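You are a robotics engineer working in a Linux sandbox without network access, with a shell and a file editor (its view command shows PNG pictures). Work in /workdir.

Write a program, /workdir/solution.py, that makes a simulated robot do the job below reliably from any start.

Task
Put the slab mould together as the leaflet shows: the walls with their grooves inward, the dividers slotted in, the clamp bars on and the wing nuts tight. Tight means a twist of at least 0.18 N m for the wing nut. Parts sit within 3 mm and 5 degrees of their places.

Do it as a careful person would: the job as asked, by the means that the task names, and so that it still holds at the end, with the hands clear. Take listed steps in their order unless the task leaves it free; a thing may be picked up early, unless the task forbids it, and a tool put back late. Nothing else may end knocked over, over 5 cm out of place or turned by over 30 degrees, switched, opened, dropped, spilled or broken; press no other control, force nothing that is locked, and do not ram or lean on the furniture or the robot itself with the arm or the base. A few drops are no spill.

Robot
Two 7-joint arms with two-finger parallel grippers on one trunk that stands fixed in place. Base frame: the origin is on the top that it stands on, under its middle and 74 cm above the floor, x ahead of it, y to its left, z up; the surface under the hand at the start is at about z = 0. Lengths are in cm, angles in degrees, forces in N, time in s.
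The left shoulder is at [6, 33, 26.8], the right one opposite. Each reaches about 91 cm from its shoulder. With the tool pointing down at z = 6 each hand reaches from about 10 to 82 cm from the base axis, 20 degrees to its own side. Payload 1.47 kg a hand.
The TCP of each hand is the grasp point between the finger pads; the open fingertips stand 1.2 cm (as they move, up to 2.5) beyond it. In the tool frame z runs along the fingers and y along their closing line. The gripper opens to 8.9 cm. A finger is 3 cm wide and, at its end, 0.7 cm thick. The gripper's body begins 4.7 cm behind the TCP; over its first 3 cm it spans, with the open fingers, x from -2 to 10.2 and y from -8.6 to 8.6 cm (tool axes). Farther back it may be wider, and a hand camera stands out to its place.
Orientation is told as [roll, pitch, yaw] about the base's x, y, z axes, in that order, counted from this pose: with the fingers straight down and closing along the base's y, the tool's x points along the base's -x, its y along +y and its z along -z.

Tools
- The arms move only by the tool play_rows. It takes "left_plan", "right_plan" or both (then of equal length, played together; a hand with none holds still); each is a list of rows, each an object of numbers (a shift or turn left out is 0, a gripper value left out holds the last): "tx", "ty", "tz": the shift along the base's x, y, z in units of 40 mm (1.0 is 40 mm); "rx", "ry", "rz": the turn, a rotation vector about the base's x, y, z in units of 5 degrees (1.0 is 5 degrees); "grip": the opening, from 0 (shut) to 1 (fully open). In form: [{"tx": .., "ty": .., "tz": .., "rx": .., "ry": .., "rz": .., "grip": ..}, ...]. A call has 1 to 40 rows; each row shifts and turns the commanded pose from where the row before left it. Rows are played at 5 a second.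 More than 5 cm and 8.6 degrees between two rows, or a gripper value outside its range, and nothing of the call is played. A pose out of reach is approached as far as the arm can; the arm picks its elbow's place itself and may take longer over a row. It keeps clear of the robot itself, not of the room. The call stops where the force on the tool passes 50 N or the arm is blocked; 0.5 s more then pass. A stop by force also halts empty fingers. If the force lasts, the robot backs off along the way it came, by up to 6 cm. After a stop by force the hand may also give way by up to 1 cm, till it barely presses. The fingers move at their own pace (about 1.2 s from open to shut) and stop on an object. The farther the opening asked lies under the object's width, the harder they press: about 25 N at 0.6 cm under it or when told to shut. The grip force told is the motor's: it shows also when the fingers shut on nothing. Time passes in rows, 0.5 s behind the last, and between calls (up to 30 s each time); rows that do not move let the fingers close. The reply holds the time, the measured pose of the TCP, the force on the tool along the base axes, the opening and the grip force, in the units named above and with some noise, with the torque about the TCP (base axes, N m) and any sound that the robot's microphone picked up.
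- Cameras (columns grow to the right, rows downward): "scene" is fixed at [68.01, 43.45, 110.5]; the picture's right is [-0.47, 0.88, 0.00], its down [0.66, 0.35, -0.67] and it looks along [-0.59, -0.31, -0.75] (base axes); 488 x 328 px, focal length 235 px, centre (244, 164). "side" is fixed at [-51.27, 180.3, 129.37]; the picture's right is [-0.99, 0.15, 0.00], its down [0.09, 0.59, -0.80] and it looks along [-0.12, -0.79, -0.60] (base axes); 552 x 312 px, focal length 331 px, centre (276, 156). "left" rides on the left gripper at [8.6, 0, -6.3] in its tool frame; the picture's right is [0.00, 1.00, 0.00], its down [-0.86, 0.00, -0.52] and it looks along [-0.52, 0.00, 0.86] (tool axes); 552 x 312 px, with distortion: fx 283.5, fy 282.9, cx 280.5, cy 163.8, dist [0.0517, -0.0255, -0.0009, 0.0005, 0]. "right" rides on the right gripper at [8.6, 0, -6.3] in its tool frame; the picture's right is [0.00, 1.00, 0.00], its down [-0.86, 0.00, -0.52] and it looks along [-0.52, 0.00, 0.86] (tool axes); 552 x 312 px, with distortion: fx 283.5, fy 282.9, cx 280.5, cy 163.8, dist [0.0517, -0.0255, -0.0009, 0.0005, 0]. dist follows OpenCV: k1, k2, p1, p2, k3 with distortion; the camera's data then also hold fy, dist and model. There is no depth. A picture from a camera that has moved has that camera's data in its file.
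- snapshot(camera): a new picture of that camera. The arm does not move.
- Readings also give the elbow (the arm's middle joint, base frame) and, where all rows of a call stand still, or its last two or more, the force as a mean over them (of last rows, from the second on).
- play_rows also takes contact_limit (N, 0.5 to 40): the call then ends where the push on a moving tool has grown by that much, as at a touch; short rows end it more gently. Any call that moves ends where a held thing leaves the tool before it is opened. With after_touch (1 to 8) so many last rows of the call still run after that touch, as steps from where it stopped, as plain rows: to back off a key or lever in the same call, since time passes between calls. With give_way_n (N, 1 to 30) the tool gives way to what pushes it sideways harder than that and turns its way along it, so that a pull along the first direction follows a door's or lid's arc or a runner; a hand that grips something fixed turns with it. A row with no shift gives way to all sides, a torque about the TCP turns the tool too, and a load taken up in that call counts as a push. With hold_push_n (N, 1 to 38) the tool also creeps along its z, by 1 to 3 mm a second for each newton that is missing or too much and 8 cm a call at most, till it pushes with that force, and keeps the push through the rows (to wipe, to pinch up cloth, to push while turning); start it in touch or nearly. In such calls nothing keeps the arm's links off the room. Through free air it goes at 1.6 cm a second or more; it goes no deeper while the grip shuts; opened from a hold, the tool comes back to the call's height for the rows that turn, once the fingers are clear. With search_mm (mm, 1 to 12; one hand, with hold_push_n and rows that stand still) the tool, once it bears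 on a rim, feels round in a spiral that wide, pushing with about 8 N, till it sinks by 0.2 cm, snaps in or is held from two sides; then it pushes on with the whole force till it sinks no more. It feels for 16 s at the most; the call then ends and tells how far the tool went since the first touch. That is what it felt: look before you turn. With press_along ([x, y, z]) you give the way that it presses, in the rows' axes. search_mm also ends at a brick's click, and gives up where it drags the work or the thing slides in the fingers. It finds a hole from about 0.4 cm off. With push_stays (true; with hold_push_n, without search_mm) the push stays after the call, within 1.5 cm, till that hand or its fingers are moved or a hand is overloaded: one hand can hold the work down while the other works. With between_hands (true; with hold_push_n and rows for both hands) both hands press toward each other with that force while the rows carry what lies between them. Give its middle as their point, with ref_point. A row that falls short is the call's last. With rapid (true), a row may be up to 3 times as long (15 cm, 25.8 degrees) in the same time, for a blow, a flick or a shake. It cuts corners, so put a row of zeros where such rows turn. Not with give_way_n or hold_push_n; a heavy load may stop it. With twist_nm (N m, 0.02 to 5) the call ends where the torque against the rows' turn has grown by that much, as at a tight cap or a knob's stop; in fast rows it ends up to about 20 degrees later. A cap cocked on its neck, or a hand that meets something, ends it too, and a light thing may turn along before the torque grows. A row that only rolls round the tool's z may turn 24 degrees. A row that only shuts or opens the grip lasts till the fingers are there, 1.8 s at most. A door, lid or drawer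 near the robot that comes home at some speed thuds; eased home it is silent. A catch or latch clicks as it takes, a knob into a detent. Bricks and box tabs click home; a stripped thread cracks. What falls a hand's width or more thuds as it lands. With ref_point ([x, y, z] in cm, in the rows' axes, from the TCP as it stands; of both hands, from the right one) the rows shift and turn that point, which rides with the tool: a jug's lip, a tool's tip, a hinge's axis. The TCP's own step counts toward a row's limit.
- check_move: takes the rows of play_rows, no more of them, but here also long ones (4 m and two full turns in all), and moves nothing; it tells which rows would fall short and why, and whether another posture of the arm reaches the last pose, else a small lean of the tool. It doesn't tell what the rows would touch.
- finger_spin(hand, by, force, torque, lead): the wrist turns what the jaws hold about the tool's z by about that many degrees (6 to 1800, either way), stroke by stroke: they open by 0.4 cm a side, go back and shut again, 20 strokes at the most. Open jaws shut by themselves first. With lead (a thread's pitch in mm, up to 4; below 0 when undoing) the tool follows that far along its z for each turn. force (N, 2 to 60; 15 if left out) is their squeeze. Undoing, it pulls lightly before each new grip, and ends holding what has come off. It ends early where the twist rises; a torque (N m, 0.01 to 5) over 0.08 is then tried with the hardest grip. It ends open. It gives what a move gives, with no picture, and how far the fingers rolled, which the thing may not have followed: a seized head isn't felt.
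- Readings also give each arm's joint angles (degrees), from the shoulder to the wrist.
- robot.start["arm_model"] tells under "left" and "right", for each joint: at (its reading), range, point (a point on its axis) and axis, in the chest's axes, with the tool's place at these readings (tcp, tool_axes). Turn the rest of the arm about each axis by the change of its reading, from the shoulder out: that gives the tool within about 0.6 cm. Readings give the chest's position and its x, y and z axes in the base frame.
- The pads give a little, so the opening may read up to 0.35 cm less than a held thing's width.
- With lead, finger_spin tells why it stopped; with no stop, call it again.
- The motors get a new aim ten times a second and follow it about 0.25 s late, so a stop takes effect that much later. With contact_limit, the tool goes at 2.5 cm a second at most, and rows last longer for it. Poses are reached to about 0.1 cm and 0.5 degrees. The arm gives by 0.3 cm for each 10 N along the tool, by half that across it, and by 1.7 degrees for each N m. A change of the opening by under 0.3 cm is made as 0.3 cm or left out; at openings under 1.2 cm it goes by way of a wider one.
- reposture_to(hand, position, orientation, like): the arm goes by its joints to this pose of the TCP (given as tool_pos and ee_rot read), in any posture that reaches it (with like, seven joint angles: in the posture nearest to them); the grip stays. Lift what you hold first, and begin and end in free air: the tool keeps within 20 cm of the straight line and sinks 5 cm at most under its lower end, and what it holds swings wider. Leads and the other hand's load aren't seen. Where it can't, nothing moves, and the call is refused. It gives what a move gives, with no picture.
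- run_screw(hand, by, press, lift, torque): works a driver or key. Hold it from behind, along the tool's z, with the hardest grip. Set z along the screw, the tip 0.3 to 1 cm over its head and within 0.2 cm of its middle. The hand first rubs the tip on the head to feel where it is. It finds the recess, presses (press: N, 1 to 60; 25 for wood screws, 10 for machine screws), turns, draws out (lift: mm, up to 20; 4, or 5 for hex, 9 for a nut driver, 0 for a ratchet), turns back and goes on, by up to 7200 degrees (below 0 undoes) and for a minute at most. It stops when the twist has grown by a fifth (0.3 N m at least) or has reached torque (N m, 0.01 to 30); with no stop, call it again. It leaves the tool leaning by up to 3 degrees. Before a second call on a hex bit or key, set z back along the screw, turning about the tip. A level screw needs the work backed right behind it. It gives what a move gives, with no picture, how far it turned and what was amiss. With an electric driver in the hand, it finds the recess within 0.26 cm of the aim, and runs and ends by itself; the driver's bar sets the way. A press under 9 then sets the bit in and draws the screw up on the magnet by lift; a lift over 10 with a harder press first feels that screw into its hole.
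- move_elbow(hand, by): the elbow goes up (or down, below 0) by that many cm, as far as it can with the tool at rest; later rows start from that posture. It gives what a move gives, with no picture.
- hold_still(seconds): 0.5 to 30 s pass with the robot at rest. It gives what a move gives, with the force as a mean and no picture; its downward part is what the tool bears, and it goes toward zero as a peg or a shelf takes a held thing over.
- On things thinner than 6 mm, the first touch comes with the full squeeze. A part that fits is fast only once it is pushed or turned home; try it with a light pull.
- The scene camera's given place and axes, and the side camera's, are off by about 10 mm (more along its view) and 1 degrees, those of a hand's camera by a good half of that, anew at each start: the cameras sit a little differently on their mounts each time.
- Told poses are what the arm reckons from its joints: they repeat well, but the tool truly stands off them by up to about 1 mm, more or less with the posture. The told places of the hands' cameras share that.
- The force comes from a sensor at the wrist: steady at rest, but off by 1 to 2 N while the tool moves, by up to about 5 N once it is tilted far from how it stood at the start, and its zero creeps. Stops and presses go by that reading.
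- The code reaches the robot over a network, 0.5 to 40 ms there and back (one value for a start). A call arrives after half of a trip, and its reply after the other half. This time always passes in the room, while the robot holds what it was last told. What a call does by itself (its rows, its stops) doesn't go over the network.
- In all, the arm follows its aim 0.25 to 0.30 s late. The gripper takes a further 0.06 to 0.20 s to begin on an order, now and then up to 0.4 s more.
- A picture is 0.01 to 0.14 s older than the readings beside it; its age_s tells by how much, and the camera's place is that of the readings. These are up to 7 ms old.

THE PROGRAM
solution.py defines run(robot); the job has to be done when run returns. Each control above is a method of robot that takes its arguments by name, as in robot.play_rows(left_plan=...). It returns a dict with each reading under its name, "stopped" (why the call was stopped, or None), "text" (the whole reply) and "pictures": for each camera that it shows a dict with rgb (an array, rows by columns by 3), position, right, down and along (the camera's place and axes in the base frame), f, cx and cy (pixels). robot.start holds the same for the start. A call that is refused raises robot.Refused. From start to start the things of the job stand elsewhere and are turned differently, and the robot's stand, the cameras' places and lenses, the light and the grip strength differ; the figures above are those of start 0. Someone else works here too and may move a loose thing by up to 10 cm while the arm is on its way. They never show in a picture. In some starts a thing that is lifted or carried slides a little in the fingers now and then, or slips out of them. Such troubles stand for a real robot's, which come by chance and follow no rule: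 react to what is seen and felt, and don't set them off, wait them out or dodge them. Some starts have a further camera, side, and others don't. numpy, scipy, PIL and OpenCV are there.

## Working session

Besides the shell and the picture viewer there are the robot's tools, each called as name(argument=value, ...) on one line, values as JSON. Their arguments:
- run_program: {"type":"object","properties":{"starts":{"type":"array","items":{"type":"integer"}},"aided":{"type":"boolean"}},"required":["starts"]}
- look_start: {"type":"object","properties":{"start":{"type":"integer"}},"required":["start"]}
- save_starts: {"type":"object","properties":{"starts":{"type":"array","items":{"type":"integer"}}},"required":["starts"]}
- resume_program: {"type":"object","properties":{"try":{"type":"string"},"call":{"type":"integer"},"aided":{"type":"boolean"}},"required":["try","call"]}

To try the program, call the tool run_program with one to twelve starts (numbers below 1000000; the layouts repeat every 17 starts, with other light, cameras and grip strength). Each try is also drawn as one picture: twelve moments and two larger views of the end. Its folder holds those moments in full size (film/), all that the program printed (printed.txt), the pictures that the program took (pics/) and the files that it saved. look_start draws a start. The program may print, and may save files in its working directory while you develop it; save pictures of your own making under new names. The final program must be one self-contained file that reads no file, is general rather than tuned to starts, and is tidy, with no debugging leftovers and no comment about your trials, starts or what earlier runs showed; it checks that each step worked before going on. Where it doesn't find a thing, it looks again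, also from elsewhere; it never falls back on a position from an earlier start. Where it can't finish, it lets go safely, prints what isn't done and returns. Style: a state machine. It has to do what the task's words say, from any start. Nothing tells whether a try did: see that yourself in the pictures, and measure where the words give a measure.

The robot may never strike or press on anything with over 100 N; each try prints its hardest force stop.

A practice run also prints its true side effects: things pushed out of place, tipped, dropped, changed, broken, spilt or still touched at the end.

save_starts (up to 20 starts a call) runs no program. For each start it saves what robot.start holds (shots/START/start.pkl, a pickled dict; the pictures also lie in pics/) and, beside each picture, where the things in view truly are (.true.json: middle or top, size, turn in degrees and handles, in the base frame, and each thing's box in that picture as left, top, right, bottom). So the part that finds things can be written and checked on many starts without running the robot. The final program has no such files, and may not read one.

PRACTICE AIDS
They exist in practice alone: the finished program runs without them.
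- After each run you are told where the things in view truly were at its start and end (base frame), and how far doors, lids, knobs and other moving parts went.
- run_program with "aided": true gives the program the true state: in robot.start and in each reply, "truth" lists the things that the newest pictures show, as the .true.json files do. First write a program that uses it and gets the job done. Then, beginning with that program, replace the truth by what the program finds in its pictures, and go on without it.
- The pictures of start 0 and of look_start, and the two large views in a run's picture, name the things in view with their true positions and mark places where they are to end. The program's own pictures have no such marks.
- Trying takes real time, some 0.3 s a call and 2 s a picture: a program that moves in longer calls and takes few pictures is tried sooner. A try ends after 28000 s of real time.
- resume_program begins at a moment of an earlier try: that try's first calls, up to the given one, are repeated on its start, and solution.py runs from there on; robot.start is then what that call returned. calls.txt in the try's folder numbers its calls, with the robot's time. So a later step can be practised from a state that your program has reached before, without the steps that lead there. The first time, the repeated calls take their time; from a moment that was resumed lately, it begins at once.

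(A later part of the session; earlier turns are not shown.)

```bash
cd /workdir; sed -n 122,361p src/ga_grips.py
```

```text
                  for x in (0, 5.7, -5.7) for yaw in (0, 180)]


def passing_grips(kind, leans, narrow=False):
    """Grips from all sides and all along a part, for a hand that only passes it on."""
    far, end = kind.length / 2 - 2.2, kind.length / 2 - 0.3
    return side_grips(kind, range(0, 360, 90), (3.5, far, 0, -3.5, -far, end, -end), leans, narrow)


# ---------------------------------------------------------------- planning

SLIDE = 4.0


class Hold:
    """One hand's share in moving a part. The hand that seats it has a place, and the turn that the part gets there."""

    def __init__(self, arm, grip, cost, place=None, turn=0):
        self.arm, self.grip, self.cost, self.place, self.turn = arm, grip, cost, place, turn

    def mirrored(self, symmetry):
        return Hold(self.arm, self.grip.mirrored(symmetry), self.cost, self.place, self.turn)


class Plan:
    """How a part gets to its place: the holds, and its poses where two hands meet.

    A plan with a spot only lays the part down again, with the tool at that pose; one with a push only shifts it.
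    """

    def __init__(self, thing, holds, meetings=(), spot=None, push=None):
        self.thing, self.holds, self.meetings = thing, list(holds), list(meetings)
        self.spot, self.push = spot, push
        self.misses = self.troubles = 0
        self.sighted = False


def cheapest_first(holds):
    return sorted((hold for hold in holds if hold.cost < math.inf), key=lambda hold: hold.cost)


class Planner:
    """Chooses hands and grips."""

    def __init__(self, room):
        self.room = room
        self.failed_picks = []

    def picks(self, thing, grips, count=50):
        """About the cheapest holds in which the hands can take a part where it lies."""
        def cost(grip):
            pose = poses[grip]
            gaps = [(np.linalg.norm(pose.p - other.p), (pose.R * other.R).sum()) for other in self.failed_picks]
            failures = sum(3 if shift < 1.2 and likeness > 2.9 else shift < 2.5 for shift, likeness in gaps)
            return grip.cost + failures + 6 * (1 + pose.R[2, 2])

        def has_room(grip):
            """Whether the fingers meet nothing else, neither open nor as they shut."""
            return all(finger_boxes(opening).placed(poses[grip]).distance(around) >= least
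                       for opening, least in ((grip.opening, 0.1), (grip.width, -0.2)))

        poses, around = {grip: thing.pose @ grip.pose for grip in grips}, self.room.scene([thing])
        free = filter(has_room, sorted((grip for grip in grips if poses[grip].R[2, 2] < -0.5), key=cost))
        holds = (Hold(arm, grip, cost(grip) + self.room.effort(arm, poses[grip], grip.opening, thing))
                 for grip in itertools.islice(free, 250 + 25 * count) for arm in self.room.arms)
        return cheapest_first(itertools.islice((hold for hold in holds if hold.cost < math.inf), count))

    def puts(self, places, thing=None):
        """All the holds with which a part can be seated in one of the places."""
        @functools.cache
        def effort(arm, grip, place, turn):
            opening, approach = (STROKE_OPENING, STROKE_LIFT) if place.kind is NUT else (grip.opening, 7)
            return self.room.effort(arm, self.room.mould.target(place, turn) @ grip.pose, opening, thing, approach)

        return cheapest_first(
            Hold(arm, grip, grip.cost + max(effort(arm, grip, place, (turn + more) % 360) for more in place.sweep),
                 place, turn)
            for arm in self.room.arms for place in places for grip in SEATING_GRIPS[place.kind] for turn in place.turns)

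    def by_caution(self, attempt, *arguments):
        """What an attempt gives with caution; or else when it may go near a joint's limit or near other work."""
        self.room.cautious = True
        result = attempt(*arguments)
        if not result:
            self.room.cautious = False
            result = attempt(*arguments)
        return result

    def plan(self, places, things):
        """The simplest plan that brings one of the things to one of the places, or None."""
        puts, direct = self.puts(places, things[0] if len(things) == 1 else None), []
        for thing in things:
            thing.relabel()
            for pick in self.picks(thing, SEATING_GRIPS[thing.kind]):
                direct += [(pick.cost + put.cost - pick.grip.cost, Plan(thing, [put])) for put in puts
                           if put.arm is pick.arm and put.grip is pick.grip]
        if direct or not puts:
            return min(direct, key=lambda each: each[0], default=(0, None))[1]
        ways = (self.pass_nut, self.set_aside) if things[0].kind is NUT else (self.pass_once, self.pass_twice)
        return next(filter(None, (way(thing, puts) for way in ways for thing in things)), None)

    def relay(self, thing, chains, tries=12):
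        """A plan for the cheapest chain of holds whose hands can meet."""
        chains = (chain for chain in sorted(chains, key=lambda chain: sum(hold.cost for hold in chain))
                  if all(giver.grip.leaves_room_for(taker.grip) for giver, taker in zip(chain, chain[1:])))
        meeting = functools.cache(lambda giver, taker: self.meeting(thing, giver, taker))
        for chain in itertools.islice(chains, tries):
            if all(meeting(*pair) for pair in zip(chain, chain[1:])):
                return Plan(thing, chain, [meeting(*pair) for pair in zip(chain, chain[1:])])
        return None

    @staticmethod
    def takers(puts):
        """For each hand and grip its best put, on every side of the part that is alike."""
        best = {(put.arm, put.grip): put for put in puts[::-1]}
        return [put.mirrored(symmetry) for put in best.values() for symmetry in put.place.kind.symmetries]

    def any_picks(self, thing, count=50):
        """Holds on a part however it can be had; in a narrow spot they have less play or keep the fingertips higher."""
        if thing.kind is NUT:
            leans, offsets = (0, 14, -14, 23, -23, 30, -30, 38, -36, 46), (0, 0.5, -0.5, 1, -1)
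            grips = [grip for lift, play in itertools.product((0.12, 0.5, 0.95), (1.0, 0.4))
                     for grip in nut_grips(thing, range(0, 360, 15), leans, offsets, lift, play)]
        else:
            leans = list(itertools.product((0, 24, -24, 45), (0, 8, -8, 14, -14, 20, -20, 28, -28)))
            grips = passing_grips(thing.kind, leans) + passing_grips(thing.kind, leans, narrow=True)
        return self.picks(thing, grips, count)[:16]

    def pass_once(self, thing, puts, picks=None):
        pairs = itertools.product(self.any_picks(thing) if picks is None else picks, self.takers(puts))
        return self.relay(thing, [(pick, put) for pick, put in pairs if pick.arm is not put.arm])

    def pass_twice(self, thing, puts, picks=None):
        between = [Hold(arm, grip, grip.cost) for arm in self.room.arms for grip in passing_grips(thing.kind, [(0, 0)])]
        chains = []
        for pick in picks or self.any_picks(thing)[:6]:
            seconds = [hold for hold in between if hold.arm is not pick.arm and pick.grip.leaves_room_for(hold.grip)]
            chains += [(pick, second, put) for second in seconds for put in self.takers(puts)
                       if put.arm is pick.arm and put.grip.cost < 2]
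        return self.relay(thing, chains, 24)

    def pass_nut(self, nut, puts):
        grips = nut_grips(nut, (0, 180), (0, 12, -12), (0, 0.5, -0.5, 0.9, -0.9))
        return self.pass_once(nut, puts, self.picks(nut, grips))

    def set_aside(self, nut, _):
        """A plan that takes a nut however it can be had, and lays it down again."""
        plans = (Plan(nut, [pick], spot=self.laying_pose(pick.arm, nut)) for pick in self.any_picks(nut)[:3])
        return next((plan for plan in plans if plan.spot), None)

    def laying_pose(self, layer, thing):
        """The pose in which a hand lays a part down where either hand can take it from all sides, or None."""
        options, around = [], self.room.scene([thing])
        for spot in self.room.free_spots:
            poses = [Pose(spot + 0.1 * Z, tool_axes(yaw)).backed(finger_reach(0)) for yaw in range(0, 360, 30)]
            efforts = {arm: np.array([self.room.effort(arm, pose, 5.0, thing) for pose in poses])
                       for arm in self.room.arms}
            cost = sum(min(9, each.reshape(2, -1).min(0).max()) for each in efforts.values())
            cost += np.linalg.norm(spot - thing.middle) / 15
            for effort, pose in zip(efforts[layer], poses):
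                if thing.kind is not NUT:
                    pose = pose.moved((spot - (pose @ layer.held.pose)(thing.kind.middle)) * [1, 1, 0])
                    while layer.held.boxes.placed(pose).distance(around) < 0.1:
                        pose = pose.raised(0.5)
                    lowest = layer.held.boxes.placed(pose).corners()[..., 2].min()
                    effort = self.room.effort(layer, pose, 6.0, thing) + 3 * lowest
                options += [(cost + effort, pose)] if effort < math.inf else []
        return min(options, key=lambda each: each[0], default=(0, None))[1]

    def push_free(self, thing):
        """A plan that pushes or drags a part to where there is more room to get at it, or None."""
        around, options = self.room.scene([thing]), []
        least, standing = min(0, thing.boxes.distance(around)) - 0.4, around.above(thing.middle[2])
        start, distances = thing.pose, (1.5, 3, 5) if thing.kind is NUT else (4, 7, 10)
        for turn, distance in itertools.product(range(0, 360, 30 if thing.kind is NUT else 45), distances):
            way = direction(start.yaw + turn)
            steps = np.arange(distance, 0, -0.5)
            if min(thing.boxes.placed(Pose(step * way)).distance(around) for step in steps) > least:
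                thing.pose = start.moved(distance * way)
                grips = (nut_grips(thing, range(0, 360, 30), [0], [0]) if thing.kind is NUT else
                         passing_grips(thing.kind, [(0, 0), (0, 14), (0, -14), (24, 0)]))
                cost = min([12] + [pick.cost for pick in self.picks(thing, grips, 2)]) + distance / 4
                cost -= min(4, thing.boxes.distance(standing))
                options.append((cost + self.room.chance.random(), way, distance))
                thing.pose = start
        drags = dragging_grips(thing)
        for _, way, distance in sorted(options, key=lambda option: option[0]):
            for hold in self.picks(thing, pushing_grips(thing, way) + drags):
                tool, shift = start @ hold.grip.pose, (distance + (0 if hold.grip.low else 0.5)) * way
                if all(self.room.effort(hold.arm, tool.moved(share * shift), 0, thing) < math.inf
                       for share in (1, 0.7, 0.35)):
                    return Plan(thing, [hold], push=shift)
        return None

    def best_slide(self):
        """The shift of the empty base that leaves the fewest places out of both hands' reach."""
        base, best = self.room.mould.base, (math.inf, None)
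        start, around = base.pose, self.room.fixtures + joined(thing.boxes for thing in self.room.loose)
        for way in np.zeros(3), Y, -Y, X, -X:
            base.pose = start @ Pose(SLIDE * way)
            if best[0] > 0 and (not way.any() or base.boxes.distance(around) > 0.5):
                count = sum(not self.puts([place]) for place in self.room.mould.places)
                best = min(best, (count, base.pose.p - start.p), key=lambda each: each[0])
        base.pose = start
        return best[1]

    def meeting(self, thing, giver, taker):
        """A pose of a part in which both hands can hold it, low and not over the mould; None if there is none."""
        first, second = giver.grip.pose, taker.grip.pose
        up = -unit(first.R[:, 2] + second.R[:, 2])
        side = unit(np.cross(up, first(-20 * Z) - second(-20 * Z)))
        upright = Pose((first.p + second.p) / 2, np.c_[np.cross(side, up), side, up]).inv()
        facing = heading(giver.arm.chain.shoulder - taker.arm.chain.shoulder)
        mould = self.room.mould.base.pose.p

        def awkwardness(option):
            x, y, z, swing = option
            over_mould = max(0, 21 - math.hypot(x - mould[0], y - mould[1]))
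            return z / 8 + abs(swing) / 60 + over_mould / 4 + np.linalg.norm((x, y) - thing.middle[:2]) / 40

        @functools.cache
        def clear(arm):
            return self.room.obstacles(arm, [thing], other_arm=False)

        options = itertools.product((24, 32, 40), range(-28, 29, 8), (11, 17, 25), (0, 25, -25, 50, -50, 80, -80))
        for x, y, z, swing in sorted(options, key=awkwardness):
            pose = flat(x, y, z, facing + swing) @ upright
            if thing.kind.boxes.placed(pose).distance(clear(giver.arm)) < 3:
                continue
            bodies = []
            for hold in (giver, taker):
                tool, hand = pose @ hold.grip.pose, gripper_boxes(hold.grip.opening)
                if any(self.room.gap(hold.arm, via, hand, clear(hold.arm), 17) < 2.5 for via in (tool, tool.backed(7))):
                    break
                bodies.append((hold.arm.chain.links(hold.arm.chain.solve(tool)), hand.placed(tool)))
            else:
                (links, hand), (other_links, other_hand) = bodies
                if min(links.distance(other_links + other_hand), hand.distance(other_links)) > 2:
                    return pose
        return None
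```

```bash
cd /workdir; grep -n "SETBACKS_" src/*.py | head -3; grep -n "could not take" -B32 -A3 runs/048_start222/out.txt | grep -v reposture | cut -c1-240 | head -70
```

```text
src/h_job.py:19:SETBACKS_PER_PART, SETBACKS_IN_ALL = 16, 60
src/h_job.py:444:        return self.search_near if self.setbacks <= SETBACKS_PER_PART else self.give_up
src/h_job.py:748:        if self.setbacks > SETBACKS_PER_PART or self.all_setbacks > SETBACKS_IN_ALL:
369-  press one-slot divider [4.598 0.    7.133] -0.091 [-2.5  0.4 10.2]
370-  press one-slot divider [-5.65   0.002  7.133] -0.051 [0.8 0.6 1.1]
371-== check_part call 552 real 1155 clock 969.3 shot 73
372-  mould q 0.97 n 809 [-0.015 -0.006  0.023  0.017 -0.104  0.017] [0.003 0.005 0.003 0.024 0.028 0.02 ]
373-   singles [('long ', np.float64(1.0), 161, [-0.01, 0.011, 0.041]), ('long ', np.float64(0.99), 143, [0.048, 0.033, 0.07]), ('short', np.float64(1.0), 68, [0.0, 0.024, -0.111]), ('short', np.float64(1.0), 124, [-0.002, 0.001, 0.015]), (
374-     long wall [ 0.026 -0.012 -0.   ] -0.16
375-      long wall [ 0.005  0.017 -0.   ] 0.22
376-      short wall [ 0.015 -0.019 -0.   ] -0.22
377-      short wall [-0.005  0.    -0.   ] 0.19
378-      two-slot divider [ 0.095 -0.001 -0.   ] 0.05
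379-      one-slot divider [-0.001  0.017 -0.   ] 0.10
380-      one-slot divider [-0.051 -0.007 -0.   ] -0.04
381-
382-== choose call 555 real 1159 clock 972.5 shot 74
383-  plan clamp bar [ 76.767 -62.509   1.31 ] [('right', array([-10.   ,   0.305,   3.042]), array([ 0.   , -0.139, -0.99 ]), np.float64(7.0), None, 0), ('left', array([-3.5  , -1.625,  0.6  ]), array([ 0.,  1., -0.]), 0.0, None, 0), ('rig
384-== hover call 555 real 1174 clock 972.5 shot 74
385-   refit q 1.00 0.95 [91. 17.] [ 0.013 -0.061 -0.003] [ 0.013 -0.061 -0.004 -0.    -0.     0.069] [0.014 0.007 0.029 0.    0.    0.043]
386-  relocated [ 76.82  -62.542   1.306] [ 0.053 -0.033 -0.004] [ 0.    -0.     0.069]
387-== reach_down call 559 real 1191 clock 993.6 shot 75
388-  down False (array([-0.027, -0.056,  0.246]), array([ 0.067, -0.123,  0.001]))
389-== pick_up call 561 real 1194 clock 998.2 shot 75
390-  gripped 2.21 2.2 (array([-0.037, -0.026,  0.166]), array([-0.004, -0.053,  0.001]))
391-== carry call 565 real 1202 clock 1003.0 shot 75
392-== hand_over call 565 real 1202 clock 1003.0 shot 75
393-   refit q 0.21 0.42 [168.  17.] [ 0.45  -0.407 -0.119] [-0.436 -0.056  0.388 -3.273 -1.714  2.418] [0.037 0.019 0.039 1.996 0.151 0.253]
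394-  reach (0, 0) (array([-0.372, -1.367, -1.275]), array([ 0.018,  0.226, -0.078]))
395-  reach (0, 0.2) (array([-0.254, -1.437, -1.339]), array([-0.08 ,  0.246,  0.022]))
396-  reach (0, -0.2) (array([-0.304, -1.39 , -1.311]), array([ 0.216, -0.322,  0.222]))
397-  reach (0, 0.4) (array([-0.26 , -1.415, -1.268]), array([-0.118,  0.049,  0.122]))
398-  reach (0, -0.4) (array([-0.288, -1.412, -1.303]), array([-0.118,  0.049, -0.178]))
399-  reach (0.4, 0) (array([-0.267, -1.445, -1.26 ]), array([-0.118,  0.049, -0.178]))
400-  reach (-0.4, 0) (array([-0.341, -1.463, -1.277]), array([0.234, 0.286, 0.123]))
401:   TROUBLE the left hand could not take the clamp bar
402-== regroup call 601 real 1291 clock 1060.3 shot 77
403-== carry call 603 real 1298 clock 1065.5 shot 77
404-== hand_over call 603 real 1298 clock 1065.5 shot 77
405-   refit q 0.24 0.71 [125.  19.] [ 0.018 -0.463 -0.123] [ 0.35  -0.069 -0.138  1.96   1.509  2.005] [0.023 0.009 0.025 0.929 0.139 0.172]
406-  reach (0, 0) (array([-0.265, -1.398, -1.249]), array([-0.178,  0.265,  0.02 ]))
407-  reach (0, 0.2) (array([-0.332, -1.376, -1.357]), array([ 0.176, -0.008,  0.023]))
408-  reach (0, -0.2) (array([-0.298, -1.359, -1.299]), array([-0.176, -0.245,  0.122]))
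409-  reach (0, 0.4) (array([-0.228, -1.375, -1.296]), array([ 0.078,  0.011, -0.077]))
410-  reach (0, -0.4) (array([-0.332, -1.311, -1.22 ]), array([-0.276,  0.284,  0.12 ]))
411-  reach (0.4, 0) (array([-0.292, -1.386, -1.217]), array([-0.002,  0.128, -0.078]))
412-  reach (-0.4, 0) (array([-0.208, -1.396, -1.293]), array([-0.039, -0.068,  0.222]))
413:   TROUBLE the left hand could not take the clamp bar
414-== regroup call 639 real 1386 clock 1120.4 shot 79
415-== carry call 641 real 1400 clock 1131.4 shot 79
416-== lay_down call 641 real 1400 clock 1131.4 shot 79
```

```bash
cd /workdir; grep -n "FORCESTOP" -B22 -A14 runs/048_start224/out.txt | grep -v reposture | cut -c1-300 | head -60; sed -n 500,583p src/h_job.py
```

```text
729-   turned 180.0 False deg -886 [-2.  -0.9  0.4] [0.01 0.02 0.02] 0.36 
730-  regrip 15 0.36 (array([ 0.035, -0.002, -0.004]), array([0.061, 0.127, 0.1  ])) [-1.4  1.1  0.8] 2102.2
731-   turned 180.1 False deg -706 [ 1.2 -1.1 -1.9] [-0.01 -0.01 -0.04] 0.36 
732-  regrip 15 0.36 (array([ 0.025, -0.002,  0.046]), array([ 0.127, -0.061, -0.2  ])) [-0.6  1.4  0.3] 2111.0
733-   turned 180.2 False deg -525 [ 1.2 -0.3 -2.1] [-0.11 -0.02 -0.01] 0.36 
734-  regrip 15 0.36 (array([-0.065, -0.042, -0.004]), array([0.094, 0.033, 0.   ])) [0.  0.2 0.4] 2119.6
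735-   turned 179.9 False deg -346 [-3.  -0.5  0. ] [-0.04 -0.07  0.02] 0.36 
736-  regrip 15 0.36 (array([ 0.055,  0.028, -0.024]), array([0. , 0. , 0.3])) [-0.5  1.4  0.4] 2126.4
737-   turned 179.6 False deg -166 [-0.8  3.1  0.2] [-0.02 -0.02  0.02] 0.36 
738-  regrip 15 0.36 (array([ 0.015, -0.012,  0.056]), array([0.155, 0.161, 0.   ])) [ 0.6 -0.5  0.1] 2133.5
739-   turned 76.2 False deg -90 [ 1.1 -1.  -2.5] [-0.05 -0.03 -0.04] 0.36 
740-  press wing nut [-0.    -0.004  4.573] -0.046 [0.1 0.2 0.8]
741-== choose call 1221 real 2813 clock 2145.9 shot 112
742-  plan wing nut [10.812 -3.791  0.639] [('left', array([-0.376,  2.007,  0.047]), array([ 0.242, -0.811,  0.533]), np.float64(3.2), None, 0)] [] [ 35.869 -23.856   3.299]
743-== hover call 1221 real 2817 clock 2145.9 shot 112
744-   way left winding (2.0, False) 20
745-   refit nut q 0.79 1 (array([ 0.   ,  0.049, -0.001]), array([ 0.   , -0.   , -0.292]))
746-  relocated [10.827 -3.733  0.643] [0.017 0.066 0.02 ] [-0.733  0.899 -0.367]
747-== reach_down call 1224 real 2828 clock 2159.0 shot 113
748-  down True (array([-0.038, -0.066,  0.197]), array([ 0.183, -0.227, -0.149]))
749-  again (array([-0.038, -0.076,  0.197]), array([ 0.105, -0.289, -0.149])) [0.3 0.1 0.6]
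750-== pick_up call 1228 real 2833 clock 2165.8 shot 113
751:   FORCESTOP 1229 play_rows {} stops so far: 1, the hardest at 50 N | stopped in row 1 (left hand): the force on the tool passed its limit at 50 N (the readings are from after the stop); the commanded pose is now the measured one [11.18, -4.01, 3.28] [8.87, -64.8, 33.98]
752-  gripped 1.2 2.9891356934945197 (array([-0.078,  0.154, -0.383]), array([ 0.538, -0.189, -0.296]))
753-== carry call 1232 real 2841 clock 2170.8 shot 113
754-== lay_down call 1232 real 2841 clock 2170.8 shot 113
755-   way left winding (2.0, True) 31
757-== search_near call 1240 real 2885 clock 2193.0 shot 113
762:   FORCESTOP 1255 play_rows {} stops so far: 1, the hardest at 50 N [8.73, 64.92, 33.96] [40.35, -26.57, 19.55]
763:   FORCESTOP 1258 play_rows {} stops so far: 1, the hardest at 50 N [8.74, 64.92, 33.96] [38.84, -18.75, 19.61]
764:   FORCESTOP 1260 play_rows {} stops so far: 1, the hardest at 50 N [8.73, 64.92, 33.96] [32.2, -19.76, 19.63]
766-   brass [(0.51, [35.1, -24.1, 0.9]), (0.3, [34.9, -24.1, 3.2]), (0.24, [28.1, -8.9, 8.5]), (0.2, [40.6, -8.9, 8.5]), (0.17, [34.4, -28.4, 8.5])]
767-   nut? q 0.86 [ 35.143 -24.105   0.9  ] [ 34.997 -24.492   1.378] 4
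768-   nut? q 0.30 [40.643 -8.855  8.5  ] [40.658 -9.15   8.576] 2
769-   nut? q 0.12 [ 34.393 -28.355   8.5  ] [ 34.163 -28.122   8.096] 4
770-   nut? q 0.20 [ 31.893 -21.355   8.5  ] [ 31.854 -21.125   9.225] 4
771-   nut? q 0.36 [ 42.643 -14.105   3.2  ] [ 42.548 -13.7     5.005] 4
772-   nut? q 0.30 [ 37.393 -20.355   8.5  ] [ 37.325 -19.715  10.128] 4
773-   nut? q 0.40 [ 44.893 -13.855   3.2  ] [ 43.415 -13.452   4.347] 3
774-   nut? q 0.28 [ 27.893 -11.105   8.5  ] [28.019 -9.772  8.182] 2
775-   nut? q 0.07 [ 39.393 -25.605   8.5  ] [ 38.935 -26.061   7.748] 4
776-  find wing nut [ 35.643 -23.855   2.   ] [(array([ 34.997, -24.492,   1.378]), array([-0.15 ,  0.935, -0.321]))]
777-== choose call 1263 real 2922 clock 2240.5 shot 117
778-  plan wing nut [ 34.997 -24.492   1.378] [('left', array([-0.31 ,  1.643,  0.136]), array([ 0.15 , -0.935,  0.321]), np.float64(0.9), None, 0), ('right', array([0.   , 0.   , 3.787]), array([ 0.,  0., -1.]), np.float64(0.8), array([-9. , 11. ,  8.2]), 210)] [array([ 32.024, -26.893,   9.178])] 
779-== hover call 1263 real 2923 clock 2240.5 shot 117
780:   FORCESTOP 1264 play_rows {} stops so far: 1, the hardest at 50 N [8.74, 64.91, 33.96] [35.61, -31.24, 33.99]
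784-   refit nut q 0.86 1 (array([-0.056,  0.051, -0.   ]), array([-0.   , -0.   ,  0.157]))
785-  relocated [ 34.914 -24.423   1.424] [-0.083  0.071  0.039] [-0.436  1.516  0.529]
786-== reach_down call 1276 real 2949 clock 2278.0 shot 118
787:   FORCESTOP 1277 play_rows {} stops so far: 1, the hardest at 50 N [34.94, -24.04, 6.8] [8.76, -64.89, 34.03]
788-  down True (array([ 0.042,  0.005, -0.22 ]), array([ 0.314, -0.178,  0.021]))
789-  again (array([ 0.042, -0.005, -0.21 ]), array([ 0.314, -0.178,  0.021])) [-0.2  0.4  1. ]
790-== pick_up call 1280 real 2955 clock 2285.1 shot 118
791-  gripped 3.52 3.5459163121194512 (array([ 0.062,  0.005, -0.33 ]), array([ 0.307, -0.077, -0.379]))
792-== carry call 1284 real 2961 clock 2290.1 shot 118
793-== hand_over call 1284 real 2961 clock 2290.1 shot 118
795-   refit nut q 0.80 1 (array([0.033, 0.001, 0.002]), array([-2.452,  0.546, -1.219]))
796:   FORCESTOP 1293 play_rows {} stops so far: 1, the hardest at 50 N [32.31, -25.83, 10.71] [31.89, -32.7, 13.6]
797-  reach (0, 0) (array([ 0.08 , -0.073, -0.072]), array([-0.126, -0.348,  0.152]))
798-  taken 0.44 (array([ 0.2, -0.9,  1.4]), array([-0.3 ,  0.34,  0.02]))
    def line_up(self):
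        """Brings the part just over its place, by views that show both."""
        arm, place = self.hold.arm, self.hold.place
        self.room.go(arm, self.aim(OVER_STUDS))
        arm.straighten()
        arm.line(self.aim(place.entry + 0.8))
        self.plan.sighted = False
        for _ in range(2):
            arm.settle(self.aim(place.entry + 0.5))
            self.plan.sighted = self.measure(0.09 if self.plan.sighted else 0.5)
            log('  line up', arm.pose.gap(self.aim(place.entry + 0.5)))
        return self.seat

    def measure(self, doubt):
        """One view shows both the held part and the mould; tells whether the part was made out."""
        arm = self.hold.arm
        view, load = self.room.view(arm), arm.load
        frame = Pose(arm.pose.p, load.pose.R)
        seen = load.kind is not NUT and refit(load, [view], (doubt, 0.1, 0, 0, 0, 0.3), frame)
        arm.held.pose = arm.pose.inv() @ load.pose
        self.mould.measure([view], self.room.things + [load], 0.15)
        return seen

    def seat(self):
        """Lowers the part very gently, a little to one side each time that it stands on a rim.

        After a miss the tries are spread more widely. A part that misses again is laid down and taken anew,
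        unless its place in the fingers has been seen.
        """
        arm, place, misses = self.hold.arm, self.hold.place, self.plan.misses
        pecks, limit = (NUT_PECKS, 2.0) if place.kind is NUT else (PECKS, 1.0)
        if misses:
            spread = (1 + misses / 2) * np.array([0.17, 0.17, 0] if place.kind is NUT else [0.08, 0.08, 0.3])
            pecks = pecks[:1] + list(spread * self.room.chance.normal(size=(14, 3)))
        above = place.entry + (0.45 if place.kind is NUT else 0.3)
        for aside in pecks:
            arm.settle(self.aim(above, aside))
            log('   peck', np.round(aside, 2), self.target.local(arm.load.pose.p), round(wrap(arm.load.pose.yaw - self.target.yaw), 2))
            arm.feel((place.entry - 0.45 - self.foot) * Z, limit=limit, step=0.06)
            log('     at', round(self.foot - place.entry, 2), self.target.local(arm.load.pose.p))
            excess = self.foot - place.entry
            if excess < -0.3 and self.press_home():
                self.plan.thing.pose = self.target.at_height(self.mould.base.pose.p[2] + place.home)
                return self.run_down if place.kind is NUT else self.let_go
            if place.kind is NUT and excess > 0.15:  # it has slid down between the pads
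                arm.held.pose = arm.pose.inv() @ arm.load.pose.raised(-excess)
            arm.play(rows_between(arm.pose, arm.pose.raised(above - self.foot), 0.5))
            if excess < -0.3 or excess > 0.2 and place.kind is not NUT:
                break
        self.plan.misses += 1
        if misses and not self.plan.sighted:
            self.plan_to_lay_down()
        raise Trouble(f"the {place.kind.name} did not go in")

    def press_home(self):
        """Slides the part down in its guides, with a nudge where it catches; tells whether it is far enough in."""
        arm, place = self.hold.arm, self.hold.place
        axes, last = self.target.R[:, :2], np.zeros(2)
        for nudge in np.array(NUDGES):
            if nudge.any():
                arm.play([row(0.25 * Z), row(axes @ (nudge - last))])
                last = nudge
            arm.feel((place.home - 0.3 - self.foot) * Z, limit=4.5)
            log('   pressed', nudge, round(self.foot - place.home, 2), [w @ self.target.R for w in arm.wrench()])
            if self.foot < place.home + 0.15:
                return True
        arm.play([row(-axes @ last)])
        return self.foot < place.home + max(0.36, 0.25 * (place.entry - place.home))

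    def let_go(self):
        """Lets go of the part, and presses both its ends down."""
        arm, place, grip = self.hold.arm, self.hold.place, self.hold.grip
        place.thing, self.resume_at = Thing(place.kind, self.target), self.check_part
        arm.set_opening(grip.opening)
        arm.line(arm.pose.raised(5))
        far = -np.sign(grip.pose.p[0]) * place.kind.length * np.array([0.3, 0.15, 0])
        excess = [self.press(place.thing, spots, 12) for spots in (far, -far)]
        if abs(excess[0]) > 0.3:
            excess[0] = self.press(place.thing, far, 12)
        if np.abs(excess).max() > 0.3:
            place.thing, self.resume_at = None, self.choose
            raise Missing(f"the {place.kind.name} is not down in its place", place.kind, self.target.p)
        return self.check_part
```

```bash
cd /workdir; grep -lE "hardest at (86|58|52) N" runs/*/out.txt runs/*/printed.txt; f=$(grep -lE "hardest at 86 N" runs/*/out.txt | head -1); grep -n -m1 -B6 "hardest at 86" $f | cut -c1-420;  for f in $(grep -lE "hardest at (58|52) N" runs/*/out.txt); do grep -n -m1 -B3 -E "hardest at (58|52)" $f | cut -c1-330; done
```

```text
runs/029_start35/out.txt
15-     at left [15.55 49.82 49.47] [  -7.9   11.6 -144.8] [-25.7 -54.9  -7.8 114.  -16.  108.8  -1.6] F [ 0.6  0.3 -1. ] T [-0.01  0.09  0.  ] w 8.88 0.0
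16-      stops so far: 2, the hardest at 58 N | stopped in row 3 (left hand): the force on the tool passed its limit at 58 N (the readings are from after the stop); the commanded pose is now the measured one
17-   way left winding 2.0 10
18-   TROUBLE the left hand did not arrive: stopped in row 3 (left hand): the force on the tool passed its limit at 86 N (the readings are from after the stop); the commanded pose is now the measured one
19-     from [-25.7 -54.9  -7.8 114.  -16.  108.8  -1.6] goal [24.319 54.807 40.452] [-48.851 -38.98    0.    122.592  -1.214  91.586  -7.829]
20-     at left [16.62 50.35 48.36] [  -7.2   20.9 -144.1] [-26.  -62.4  -7.9 122.4 -16.1  98.9   0.9] F [-0.9 -0.7 -3.4] T [ 0.15 -0.1  -0.02] w 8.88 0.1
21:      stops so far: 3, the hardest at 86 N | stopped in row 3 (left hand): the force on the tool passed its limit at 86 N (the readings are from after the stop); the commanded pose is now the measured one
8-   TROUBLE the left hand did not arrive: stopped in row 8 (left hand): the force on the tool passed its limit at 52 N (the readings are from after the stop); the commanded pose is now the measured one
9-     from [-15.4 -50.   -0.1 108.5  -7.2 118.6 -12.5] goal [ 8.779 64.898 49.999] [-84.985 -20.598   0.     91.373   0.001 109.218   0.017]
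10-     at left [14.77 49.28 50.3 ] [  -7.1    6.8 -145.4] [-25.4 -51.1  -8.3 109.1 -15.4 114.4  -3.3] F [-0.2 -0.4  0.6] T [ 0.02 -0.02  0.01] w 8.88 0.0
11:      stops so far: 1, the hardest at 52 N | stopped in row 8 (left hand): the force on the tool passed its limit at 52 N (the readings are from after the stop); the commanded pose is now the measured one
```

```bash
cd /workdir; grep -nE "TROUBLE|  plan |pushed|  find |gripped|way .* None" runs/048_start237/out.txt | sed -n '19,80p' | cut -c1-250
```

```text
454:  plan wing nut [19.612  5.032  0.553] [('left', array([ 0.4  ,  1.771, -0.631]), array([-0.166, -0.984,  0.058]), np.float64(2.2), None, 0), ('right', array([0.   , 0.   , 3.787]), array([ 0.,  0., -1.]), np.float64(0.3), array([  9. , -11. ,   
465:  gripped 3.48 3.5378318421148123 (array([-0.05 ,  0.096,  0.026]), array([ 0.   , -0.   ,  0.093]))
524:  plan wing nut [ 11.03  -18.022   0.504] [('right', array([ 0.499,  2.028, -0.163]), array([-0.188, -0.875,  0.446]), np.float64(7.4), None, 0)] [] [35.899 -2.494  3.273]
533:  gripped 1.77 2.3387391969999642 (array([-0.04 , -0.234, -0.171]), array([-0.455,  0.358, -0.091]))
543:  find wing nut [35.873 -2.186  2.   ] [(array([35.616, -2.651,  1.298]), array([-0.155,  0.932, -0.328]))]
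545:  plan wing nut [35.616 -2.651  1.298] [('left', array([-0.317,  1.622,  0.129]), array([ 0.155, -0.932,  0.328]), np.float64(0.6), None, 0), ('right', array([0.   , 0.   , 3.787]), array([ 0.,  0., -1.]), np.float64(0.4), array([ -9. , -11. ,   
555:  gripped 3.51 3.5479375268116327 (array([ 0.041,  0.075, -0.118]), array([ 0.164,  0.152, -0.01 ]))
621:  plan wing nut [15.776 -2.313  0.323] [('left', array([-0.265,  2.205, -0.216]), array([ 0.09 , -0.587,  0.804]), np.float64(4.6), None, 0)] [] [35.903 -7.494  3.273]
631:  gripped 3.51 3.524717214104717 (array([ 0.026, -0.02 ,  0.072]), array([ 0.189,  0.112, -0.068]))
647:  find wing nut [36.947 -7.539  2.   ] [(array([36.968, -7.669,  1.223]), array([-0.015,  0.865, -0.502]))]
649:  plan wing nut [36.968 -7.669  1.223] [('left', array([-0.034,  1.492, -0.166]), array([ 0.015, -0.865,  0.502]), np.float64(0.3), None, 0), ('right', array([0.   , 0.   , 3.787]), array([ 0.,  0., -1.]), np.float64(1.7), array([ 9. , 11. ,  8.2
658:  gripped 3.51 3.5237273364746438 (array([-0.035,  0.012, -0.113]), array([-0.002, -0.1  ,  0.277]))
715:  plan wing nut [  2.993 -18.117   0.567] [('right', array([-1.654,  1.724,  0.026]), array([ 0.568, -0.77 ,  0.291]), np.float64(5.6), None, 0)] [] [35.899 -2.494  3.273]
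721:   TROUBLE no way was found to fetch a wing nut
728:  find wing nut [  2.274 -18.275   2.   ] [(array([  2.404, -18.244,   0.696]), array([0.041, 0.426, 0.904]))]
730:  plan wing nut [  2.404 -18.244   0.696] [('right', array([1.464, 1.292, 4.697]), array([ 0.303, -0.406, -0.862]), np.float64(7.5), None, 0)] [] None
737:  pushed True [1.357 0.639 0.   ] [ 1.244  0.526 -1.137] [-1.6 -1.4  5.7] 
738:   TROUBLE the wing nut had to be pushed free
744:  find wing nut [  3.777 -17.547   2.   ] [(array([  3.796, -17.766,   0.787]), array([0.119, 0.556, 0.823]))]
746:  plan wing nut [  3.796 -17.766   0.787] [('right', array([0.061, 1.336, 2.773]), array([ 0.376, -0.621, -0.688]), np.float64(6.4), None, 0)] [] [35.899 -2.494  3.273]
749:   TROUBLE the wing nut is not where it was
758:  find wing nut [  3.811 -17.814   2.   ] [(array([  3.857, -17.737,   0.823]), array([-0.112, -0.464,  0.879]))]
760:  plan wing nut [  3.857 -17.737   0.823] [('right', array([ 0.003, -0.111,  3.22 ]), array([ 0.047,  0.246, -0.968]), np.float64(7.7), None, 0)] [] [35.899 -2.494  3.273]
767:  plan wing nut [  3.778 -17.801   0.561] [('right', array([ 1.478, -1.874,  0.294]), array([-0.42 ,  0.865,  0.274]), np.float64(7.0), None, 0)] [] [35.899 -2.494  3.273]
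772:  plan wing nut [  3.635 -17.766   0.69 ] [('right', array([ 0.125, -0.765,  3.031]), array([-0.092,  0.325, -0.941]), np.float64(8.0), None, 0)] [] [35.899 -2.494  3.273]
778:  plan wing nut [  3.787 -17.764   0.523] [('right', array([ 1.494, -1.974,  0.092]), array([-0.521,  0.809,  0.272]), np.float64(7.7), None, 0)] [] [35.899 -2.494  3.273]
785:  plan wing nut [  3.616 -17.835   0.851] [('right', array([ 0.265, -0.091,  3.176]), array([-0.096,  0.253, -0.963]), np.float64(7.7), None, 0)] [] [35.899 -2.494  3.273]
793:  gripped 2.28 3.614021806535516 (array([ 0.06 , -0.229, -0.266]), array([-0.175, -0.262, -0.256]))
796:   TROUBLE the wing nut slipped out of the right hand
814:  find wing nut [ 13.67 -13.58   2.  ] [(array([ 13.691, -25.803,   0.587]), array([-0.177,  0.922, -0.343]))]
816:  plan wing nut [ 13.691 -25.803   0.587] [('right', array([-0.573,  3.489, -0.997]), array([ 0.503, -0.81 ,  0.301]), np.float64(8.2), None, 0)] [] None
824:  pushed True [1.444 0.405 0.   ] [ 1.28   0.262 -0.611] [-0.1 -0.1  0.5] 
825:   TROUBLE the wing nut had to be pushed free
840:  find wing nut [ 15.107 -25.38    2.   ] [(array([ 13.594, -25.789,   0.576]), array([-0.178,  0.923, -0.342]))]
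842:  plan wing nut [ 13.594 -25.789   0.576] [('right', array([-1.538,  3.035, -0.826]), array([ 0.504, -0.81 ,  0.3  ]), np.float64(11.5), None, 0)] [] None
848:  plan wing nut [ 13.737 -25.881   0.945] [('right', array([-0.102,  0.065,  3.12 ]), array([ 0.142, -0.086, -0.986]), np.float64(8.2), None, 0)] [] [35.899 -2.494  3.273]
853:  plan wing nut [ 13.558 -25.751   0.567] [('right', array([-1.528,  3.055, -0.78 ]), array([ 0.5  , -0.818,  0.284]), np.float64(11.5), None, 0)] [] None
861:  pushed True [-0.466 -1.426  0.   ] [-0.438 -1.403 -0.36 ] [0.8 1.3 3.8] 
862:   TROUBLE the wing nut had to be pushed free
876:  find wing nut [ 13.078 -27.157   2.   ] [(array([ 13.019, -27.211,   0.579]), array([-0.156,  0.922, -0.356]))]
878:  plan wing nut [ 13.019 -27.211   0.579] [('right', array([-1.482,  3.166, -0.536]), array([ 0.484, -0.816,  0.315]), np.float64(14.4), None, 0)] [] None
886:  pushed True [1.477 0.261 0.   ] [ 1.286  0.143 -0.662] [ 0.  -0.1  0.4] 
887:   TROUBLE the wing nut had to be pushed free
902:  find wing nut [ 14.446 -26.912   2.   ] [(array([ 13.116, -27.256,   0.554]), array([-0.176,  0.92 , -0.351]))]
904:  plan wing nut [ 13.116 -27.256   0.554] [('right', array([-0.964,  2.029, -2.167]), array([ 0.426, -0.883, -0.195]), np.float64(11.3), None, 0)] [] None
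912:  pushed False [-0.077  1.999  0.   ] [-0.162  3.263  1.78 ] [ 0.4 -0.1  0.4] 
913:   TROUBLE the wing nut had to be pushed free
927:  find wing nut [ 12.99 -25.3    2.  ] [(array([ 13.117, -27.215,   0.548]), array([-0.17 ,  0.909, -0.38 ]))]
929:  plan wing nut [ 13.117 -27.215   0.548] [('right', array([-1.506,  1.985,  0.207]), array([ 0.529, -0.816,  0.232]), np.float64(12.8), None, 0)] [] [35.899 -2.494  3.273]
937:  gripped 1.73 2.057896095970986 (array([ 0.034, -0.004,  0.067]), array([0.198, 0.068, 0.189]))
938:   TROUBLE the right hand did not arrive: it fell short
945:   TROUBLE the right hand did not arrive: it fell short
954:   TROUBLE the wing nut slipped out of the right hand
964:  find wing nut [35.91 -2.46  2.  ] [(array([32.33 , -2.827,  1.922]), array([-0.008,  0.023,  1.   ]))]
966:  plan wing nut [32.33  -2.827  1.922] [('right', array([0.   , 0.   , 3.787]), array([ 0.,  0., -1.]), np.float64(3.4), array([-9. , 11. ,  8.2]), 150)] [] None
973:  gripped 0.36 0.37 (array([-0.057,  0.044, -0.006]), array([-0.158, -0.433, -0.058]))
977:   TROUBLE the wing nut slipped out of the right hand
991:  find wing nut [45.1  -6.92  2.  ] [(array([50.528, -4.49 ,  0.507]), array([ 0.09 ,  0.945, -0.314]))]
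993:  plan wing nut [50.528 -4.49   0.507] [('left', array([0.2  , 1.767, 0.113]), array([-0.09 , -0.945,  0.314]), np.float64(1.2), None, 0), ('right', array([0.   , 0.   , 3.787]), array([ 0.,  0., -1.]), np.float64(3.4), array([-9. , 11. ,  8.2]),
1003:  gripped 3.51 3.5330517721119232 (array([ 0.042, -0.038,  0.099]), array([-0.198,  0.027, -0.061]))
```

```bash
cd /workdir; cat src/f_nuts.py | sed -n 1,126p; grep -n "def relocate" -A22 src/*.py; sed -n 746,796p runs/048_start237/out.txt | grep -v reposture | cut -c1-200
```

```text
# ---------------------------------------------------------------- finding wing nuts

def goldness(colours):
    red, green, blue = np.moveaxis(colours, -1, 0)
    return np.clip(((np.minimum(red, green) - blue) / (np.maximum(red, green) + 8) - 0.2) / 0.2, 0, 1)


def nearest_views(views, point, blockers, count):
    """The nearest views that show a point."""
    showing = [view for view in views if view.within(view.project(point), 10)
               and not (blockers + view.robot_boxes).hide(point[None], view.pose.p)[0]]
    return sorted(showing, key=lambda view: np.linalg.norm(point - view.pose.p))[:count]


class NutSight:
    """The brass-coloured patches around a point in some views, to be compared with a wing nut's silhouette."""

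    SIDE, PITCH = 40, 0.17

    def __init__(self, views, point, blockers):
        self.views = nearest_views(views, point, blockers, 6)
        grid = np.stack(np.meshgrid(*[np.arange(self.SIDE) - (self.SIDE - 1) / 2] * 2), -1)
        self.frames, gold, trust = [], [], []
        for view in self.views:
            distance = view.pose.local(point)[2]
            centre, scale = view.project(point), self.PITCH * view.focal[0] / distance
            pixels = centre + scale * grid
            self.frames.append((centre, scale))
            gold.append(sample(goldness(view.colours(0.4)), pixels))
            glare = cv2.dilate((view.rgb[..., :2].min(2) > 235) * np.float32(1), np.ones((3, 3)))
            clear = (0.3 * view.free_mask() + 0.7 * view.free_mask(blockers)) * (1 - glare)
            trust.append(sample(clear, pixels) * min(1, 25 / distance))
        self.gold, self.trust = np.array(gold), np.array(trust)

    def silhouettes(self, pose):
        images = np.zeros((len(self.views), 3 * self.SIDE, 3 * self.SIDE), np.float32)
        corners = pose(NUT_PIECES)
        for image, view, (centre, scale) in zip(images, self.views, self.frames):
            for piece in ((view.project(corners) - centre) / scale + self.SIDE / 2) * 3 - 0.5:
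                cv2.fillConvexPoly(image, cv2.convexHull((16 * piece).round().astype(np.int32)), 1.0, shift=4)
        return np.array([cv2.resize(image, None, fx=1 / 3, fy=1 / 3, interpolation=cv2.INTER_AREA) for image in images])

    def weighed(self, images, blur):
        return np.ravel([cv2.GaussianBlur(image, (0, 0), blur) for image in images * self.trust])

    def misfit(self, pose, blur):
        return self.weighed(self.silhouettes(pose) - self.gold, blur)

    def quality(self, pose):
        """Overlap of the silhouettes and the brass colour in and around them."""
        shapes = self.silhouettes(pose)
        near = np.array([cv2.dilate(shape, np.ones((9, 9))) for shape in shapes]) * self.trust
        both, either = np.minimum(shapes, self.gold) * near, np.maximum(shapes, self.gold) * near
        return float(both.sum() / max(either.sum(), 1))

    def without_rims(self, rates, pose, blur):
        """Takes out of the rates what a soft picture could mimic: it makes the brass look thinner."""
        rims = np.array([shape - cv2.erode(shape, None) for shape in self.silhouettes(pose)])
        for alone in np.eye(len(rims), dtype=np.float32):
            rim = self.weighed(rims * alone[:, None, None], blur)
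            rates = rates - np.outer(rim, rim @ rates) / (rim @ rim + 1e-3)
        return rates

    def adjust(self, start, doubt, frame=None, blurs=(3, 2, 1.2, 0.8, 0.8, 0.8)):
        """The nut's pose that fits best near a given one; the doubt holds 3 shifts and 3 turns in a frame."""
        probes, total = np.array([0.08] * 3 + [4.0] * 3), np.zeros(6)
        frame = frame or flat(*start(NUT.middle), start.yaw)

        def posed(step):
            return frame @ Pose(step[:3], spin(step[3:])) @ frame.inv() @ start

        for blur in blurs:
            misfit = self.misfit(posed(total), blur)
            rates = np.array([self.misfit(posed(total + probe), blur) - misfit for probe in np.diag(probes)]).T / probes
            if blur < 1:
                rates = self.without_rims(rates, posed(total), blur)
            stiffness = np.maximum(doubt, 1e-3) ** -2 / blur
            total -= np.linalg.solve(rates.T @ rates + np.diag(stiffness), rates.T @ misfit + stiffness * total)
        return posed(total)

    def locate(self, point, height_doubt=1.0):
        """The nut near a point, however it lies, and how well it fits."""
        def resting(middle, yaw, tilt):
            return Pose(middle, spin(yaw * Z) @ spin(tilt * X)).backed(NUT.height / 2)

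        point = self.adjust(resting(point, 0, 115), (1, 1, height_doubt, 0, 0, 0), blurs=(5, 4, 4))(NUT.middle)
        starts = [resting(point, yaw, tilt) for tilt in (115, 0) for yaw in range(0, 360, 20)]
        starts = sorted(starts, key=lambda pose: np.linalg.norm(self.misfit(pose, 1.5)))[:5]
        pose = max((self.adjust(start, (1, 1, height_doubt, 12, 12, 30)) for start in starts), key=self.quality)
        return self.quality(pose), Thing(NUT, pose)


def apart_from_nuts(point, things):
    return all(np.linalg.norm(thing.middle - point) > 2.2 for thing in things if thing.kind is NUT)


def brass_spots(views, frame, halves, heights, scenery):
    """Points at which there may be a wing nut that is not yet among the scenery, the plainest first."""
    blockers, peaks = joined(thing.boxes for thing in scenery), []
    for height in heights:
        plan = TopView(views, goldness, frame.at_height(height), halves, 0.25, blockers.above(height))
        blobs = cv2.GaussianBlur(plan.values, (0, 0), 3) - cv2.GaussianBlur(plan.values, (0, 0), 10)
        for _ in range(10):
            _, best, _, at = cv2.minMaxLoc(blobs)
            cv2.circle(blobs, at, 9, 0.0, -1)
            peaks.append((best, plan.place(*at)))
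    log('   brass', [(round(s, 2), p.round(1).tolist()) for s, p in sorted(peaks, key=lambda each: -each[0])[:5]])
    return [point for strength, point in sorted(peaks, key=lambda each: -each[0])
            if strength > 0.12 and apart_from_nuts(point, scenery)][:12]


def find_nuts(views, spots, scenery):
    """The wing nuts that the views show at some spots."""
    blockers, found = joined(thing.boxes for thing in scenery), []
    for spot in spots:
        sight = NutSight(views, spot, blockers)
        if len(sight.views) >= 2 and apart_from_nuts(spot, found):
            quality, nut = sight.locate(spot)
            log('   nut? q %.2f' % quality, spot, nut.middle, len(sight.views))
            resting = blockers.distance(nut.boxes) > -0.5 and (blockers + BENCH).distance(nut.boxes) < 1.5
            if quality > 0.55 and resting and apart_from_nuts(nut.middle, found + scenery):
                nut.views = sight.views
                found.append(nut)
    return found
src/f_strays.py:124:def relocate(thing, view, scenery):
src/f_strays.py-125-    """Takes a close view of a resting part into account; tells whether the part may still be there."""
src/f_strays.py-126-    if thing.kind is NUT:
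src/f_strays.py-127-        blockers = joined(other.boxes for other in scenery if other is not thing)
src/f_strays.py-128-        if not nearest_views([view], thing.middle, blockers, 1):
src/f_strays.py-129-            return True
src/f_strays.py-130-        sight = NutSight([view] + thing.views, thing.middle, blockers)
src/f_strays.py-131-        if len(sight.views) > 1:
src/f_strays.py-132-            before, thing.pose = thing.pose, sight.locate(thing.middle, 0.3)[1].pose
src/f_strays.py-133-            thing.relabel(before.R)
src/f_strays.py-134-    return refit(thing, [view], (1, 1, 0.03, 0, 0, 3), thing.stance, scenery)
  plan wing nut [  3.796 -17.766   0.787] [('right', array([0.061, 1.336, 2.773]), array([ 0.376, -0.621, -0.688]), np.float64(6.4), None, 0)] [] [35.899 -2.494  3.273]
== hover call 1214 real 2885 clock 2257.5 shot 119
   refit nut q 0.45 1 (array([-0.08 , -0.162,  0.002]), array([-0.   , -0.   ,  1.871]))
   TROUBLE the wing nut is not where it was
== search_near call 1217 real 2896 clock 2274.1 shot 120
   brass [(0.45, [4.1, -17.8, 0.9]), (0.31, [4.6, -17.6, 3.2]), (0.15, [18.8, -31.8, 8.5]), (0.12, [18.8, -16.6, 8.5]), (0.11, [4.3, -18.1, 8.5])]
   nut? q 0.65 [  4.061 -17.814   0.9  ] [  3.857 -17.737   0.823] 4
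   nut? q 0.65 [  4.561 -17.564   3.2  ] [  3.807 -17.775   0.643] 4
  find wing nut [  3.811 -17.814   2.   ] [(array([  3.857, -17.737,   0.823]), array([-0.112, -0.464,  0.879]))]
== choose call 1234 real 2924 clock 2307.5 shot 124
  plan wing nut [  3.857 -17.737   0.823] [('right', array([ 0.003, -0.111,  3.22 ]), array([ 0.047,  0.246, -0.968]), np.float64(7.7), None, 0)] [] [35.899 -2.494  3.273]
== hover call 1234 real 2937 clock 2307.5 shot 124
   refit nut q 0.81 1 (array([ 0.011,  0.009, -0.001]), array([0.   , 0.   , 0.834]))
  relocated [  3.778 -17.801   0.561] [ 0.318 -0.344  1.038] [-38.468 -75.981  -4.582]
== choose call 1241 real 2956 clock 2336.6 shot 125
  plan wing nut [  3.778 -17.801   0.561] [('right', array([ 1.478, -1.874,  0.294]), array([-0.42 ,  0.865,  0.274]), np.float64(7.0), None, 0)] [] [35.899 -2.494  3.273]
== hover call 1241 real 2965 clock 2336.6 shot 125
   refit nut q 0.51 1 (array([-0.149,  0.071,  0.006]), array([-0.   ,  0.   ,  1.495]))
  relocated [  3.635 -17.766   0.69 ] [-0.387  0.398 -1.132] [38.883 68.696 12.177]
== choose call 1245 real 2979 clock 2357.8 shot 126
  plan wing nut [  3.635 -17.766   0.69 ] [('right', array([ 0.125, -0.765,  3.031]), array([-0.092,  0.325, -0.941]), np.float64(8.0), None, 0)] [] [35.899 -2.494  3.273]
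== hover call 1245 real 2992 clock 2357.8 shot 126
   refit nut q 0.79 1 (array([ 0.023,  0.016, -0.001]), array([-0.   ,  0.   , -0.322]))
  relocated [  3.787 -17.764   0.523] [ 0.355 -0.364  1.161] [-43.812 -70.21  -12.608]
== choose call 1249 real 3009 clock 2382.3 shot 127
  plan wing nut [  3.787 -17.764   0.523] [('right', array([ 1.494, -1.974,  0.092]), array([-0.521,  0.809,  0.272]), np.float64(7.7), None, 0)] [] [35.899 -2.494  3.273]
== hover call 1249 real 3017 clock 2382.3 shot 127
   refit nut q 0.54 1 (array([-0.206, -0.032,  0.003]), array([ 0.   ,  0.   , -0.562]))
  relocated [  3.616 -17.835   0.851] [-0.443  0.312 -1.04 ] [48.584 72.101 10.56 ]
== choose call 1256 real 3038 clock 2410.9 shot 128
  plan wing nut [  3.616 -17.835   0.851] [('right', array([ 0.265, -0.091,  3.176]), array([-0.096,  0.253, -0.963]), np.float64(7.7), None, 0)] [] [35.899 -2.494  3.273]
== hover call 1256 real 3049 clock 2410.9 shot 128
   refit nut q 0.48 1 (array([0.096, 0.138, 0.006]), array([ 0.   , -0.   , -0.029]))
  relocated [  3.824 -17.795   0.801] [ 0.322  0.09  -0.003] [ 3.476 -7.454 -0.557]
== reach_down call 1260 real 3065 clock 2433.3 shot 129
  down True (array([ 0.03 , -0.009,  0.124]), array([-0.157, -0.124, -0.18 ]))
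  again (array([ 0.03 , -0.019,  0.124]), array([-0.157, -0.124, -0.18 ])) [0.3 0.1 1. ]
== pick_up call 1264 real 3070 clock 2440.1 shot 129
  gripped 2.28 3.614021806535516 (array([ 0.06 , -0.229, -0.266]), array([-0.175, -0.262, -0.256]))
== carry call 1268 real 3076 clock 2445.0 shot 129
== lay_down call 1268 real 3076 clock 2445.0 shot 129
   TROUBLE the wing nut slipped out of the right hand
```

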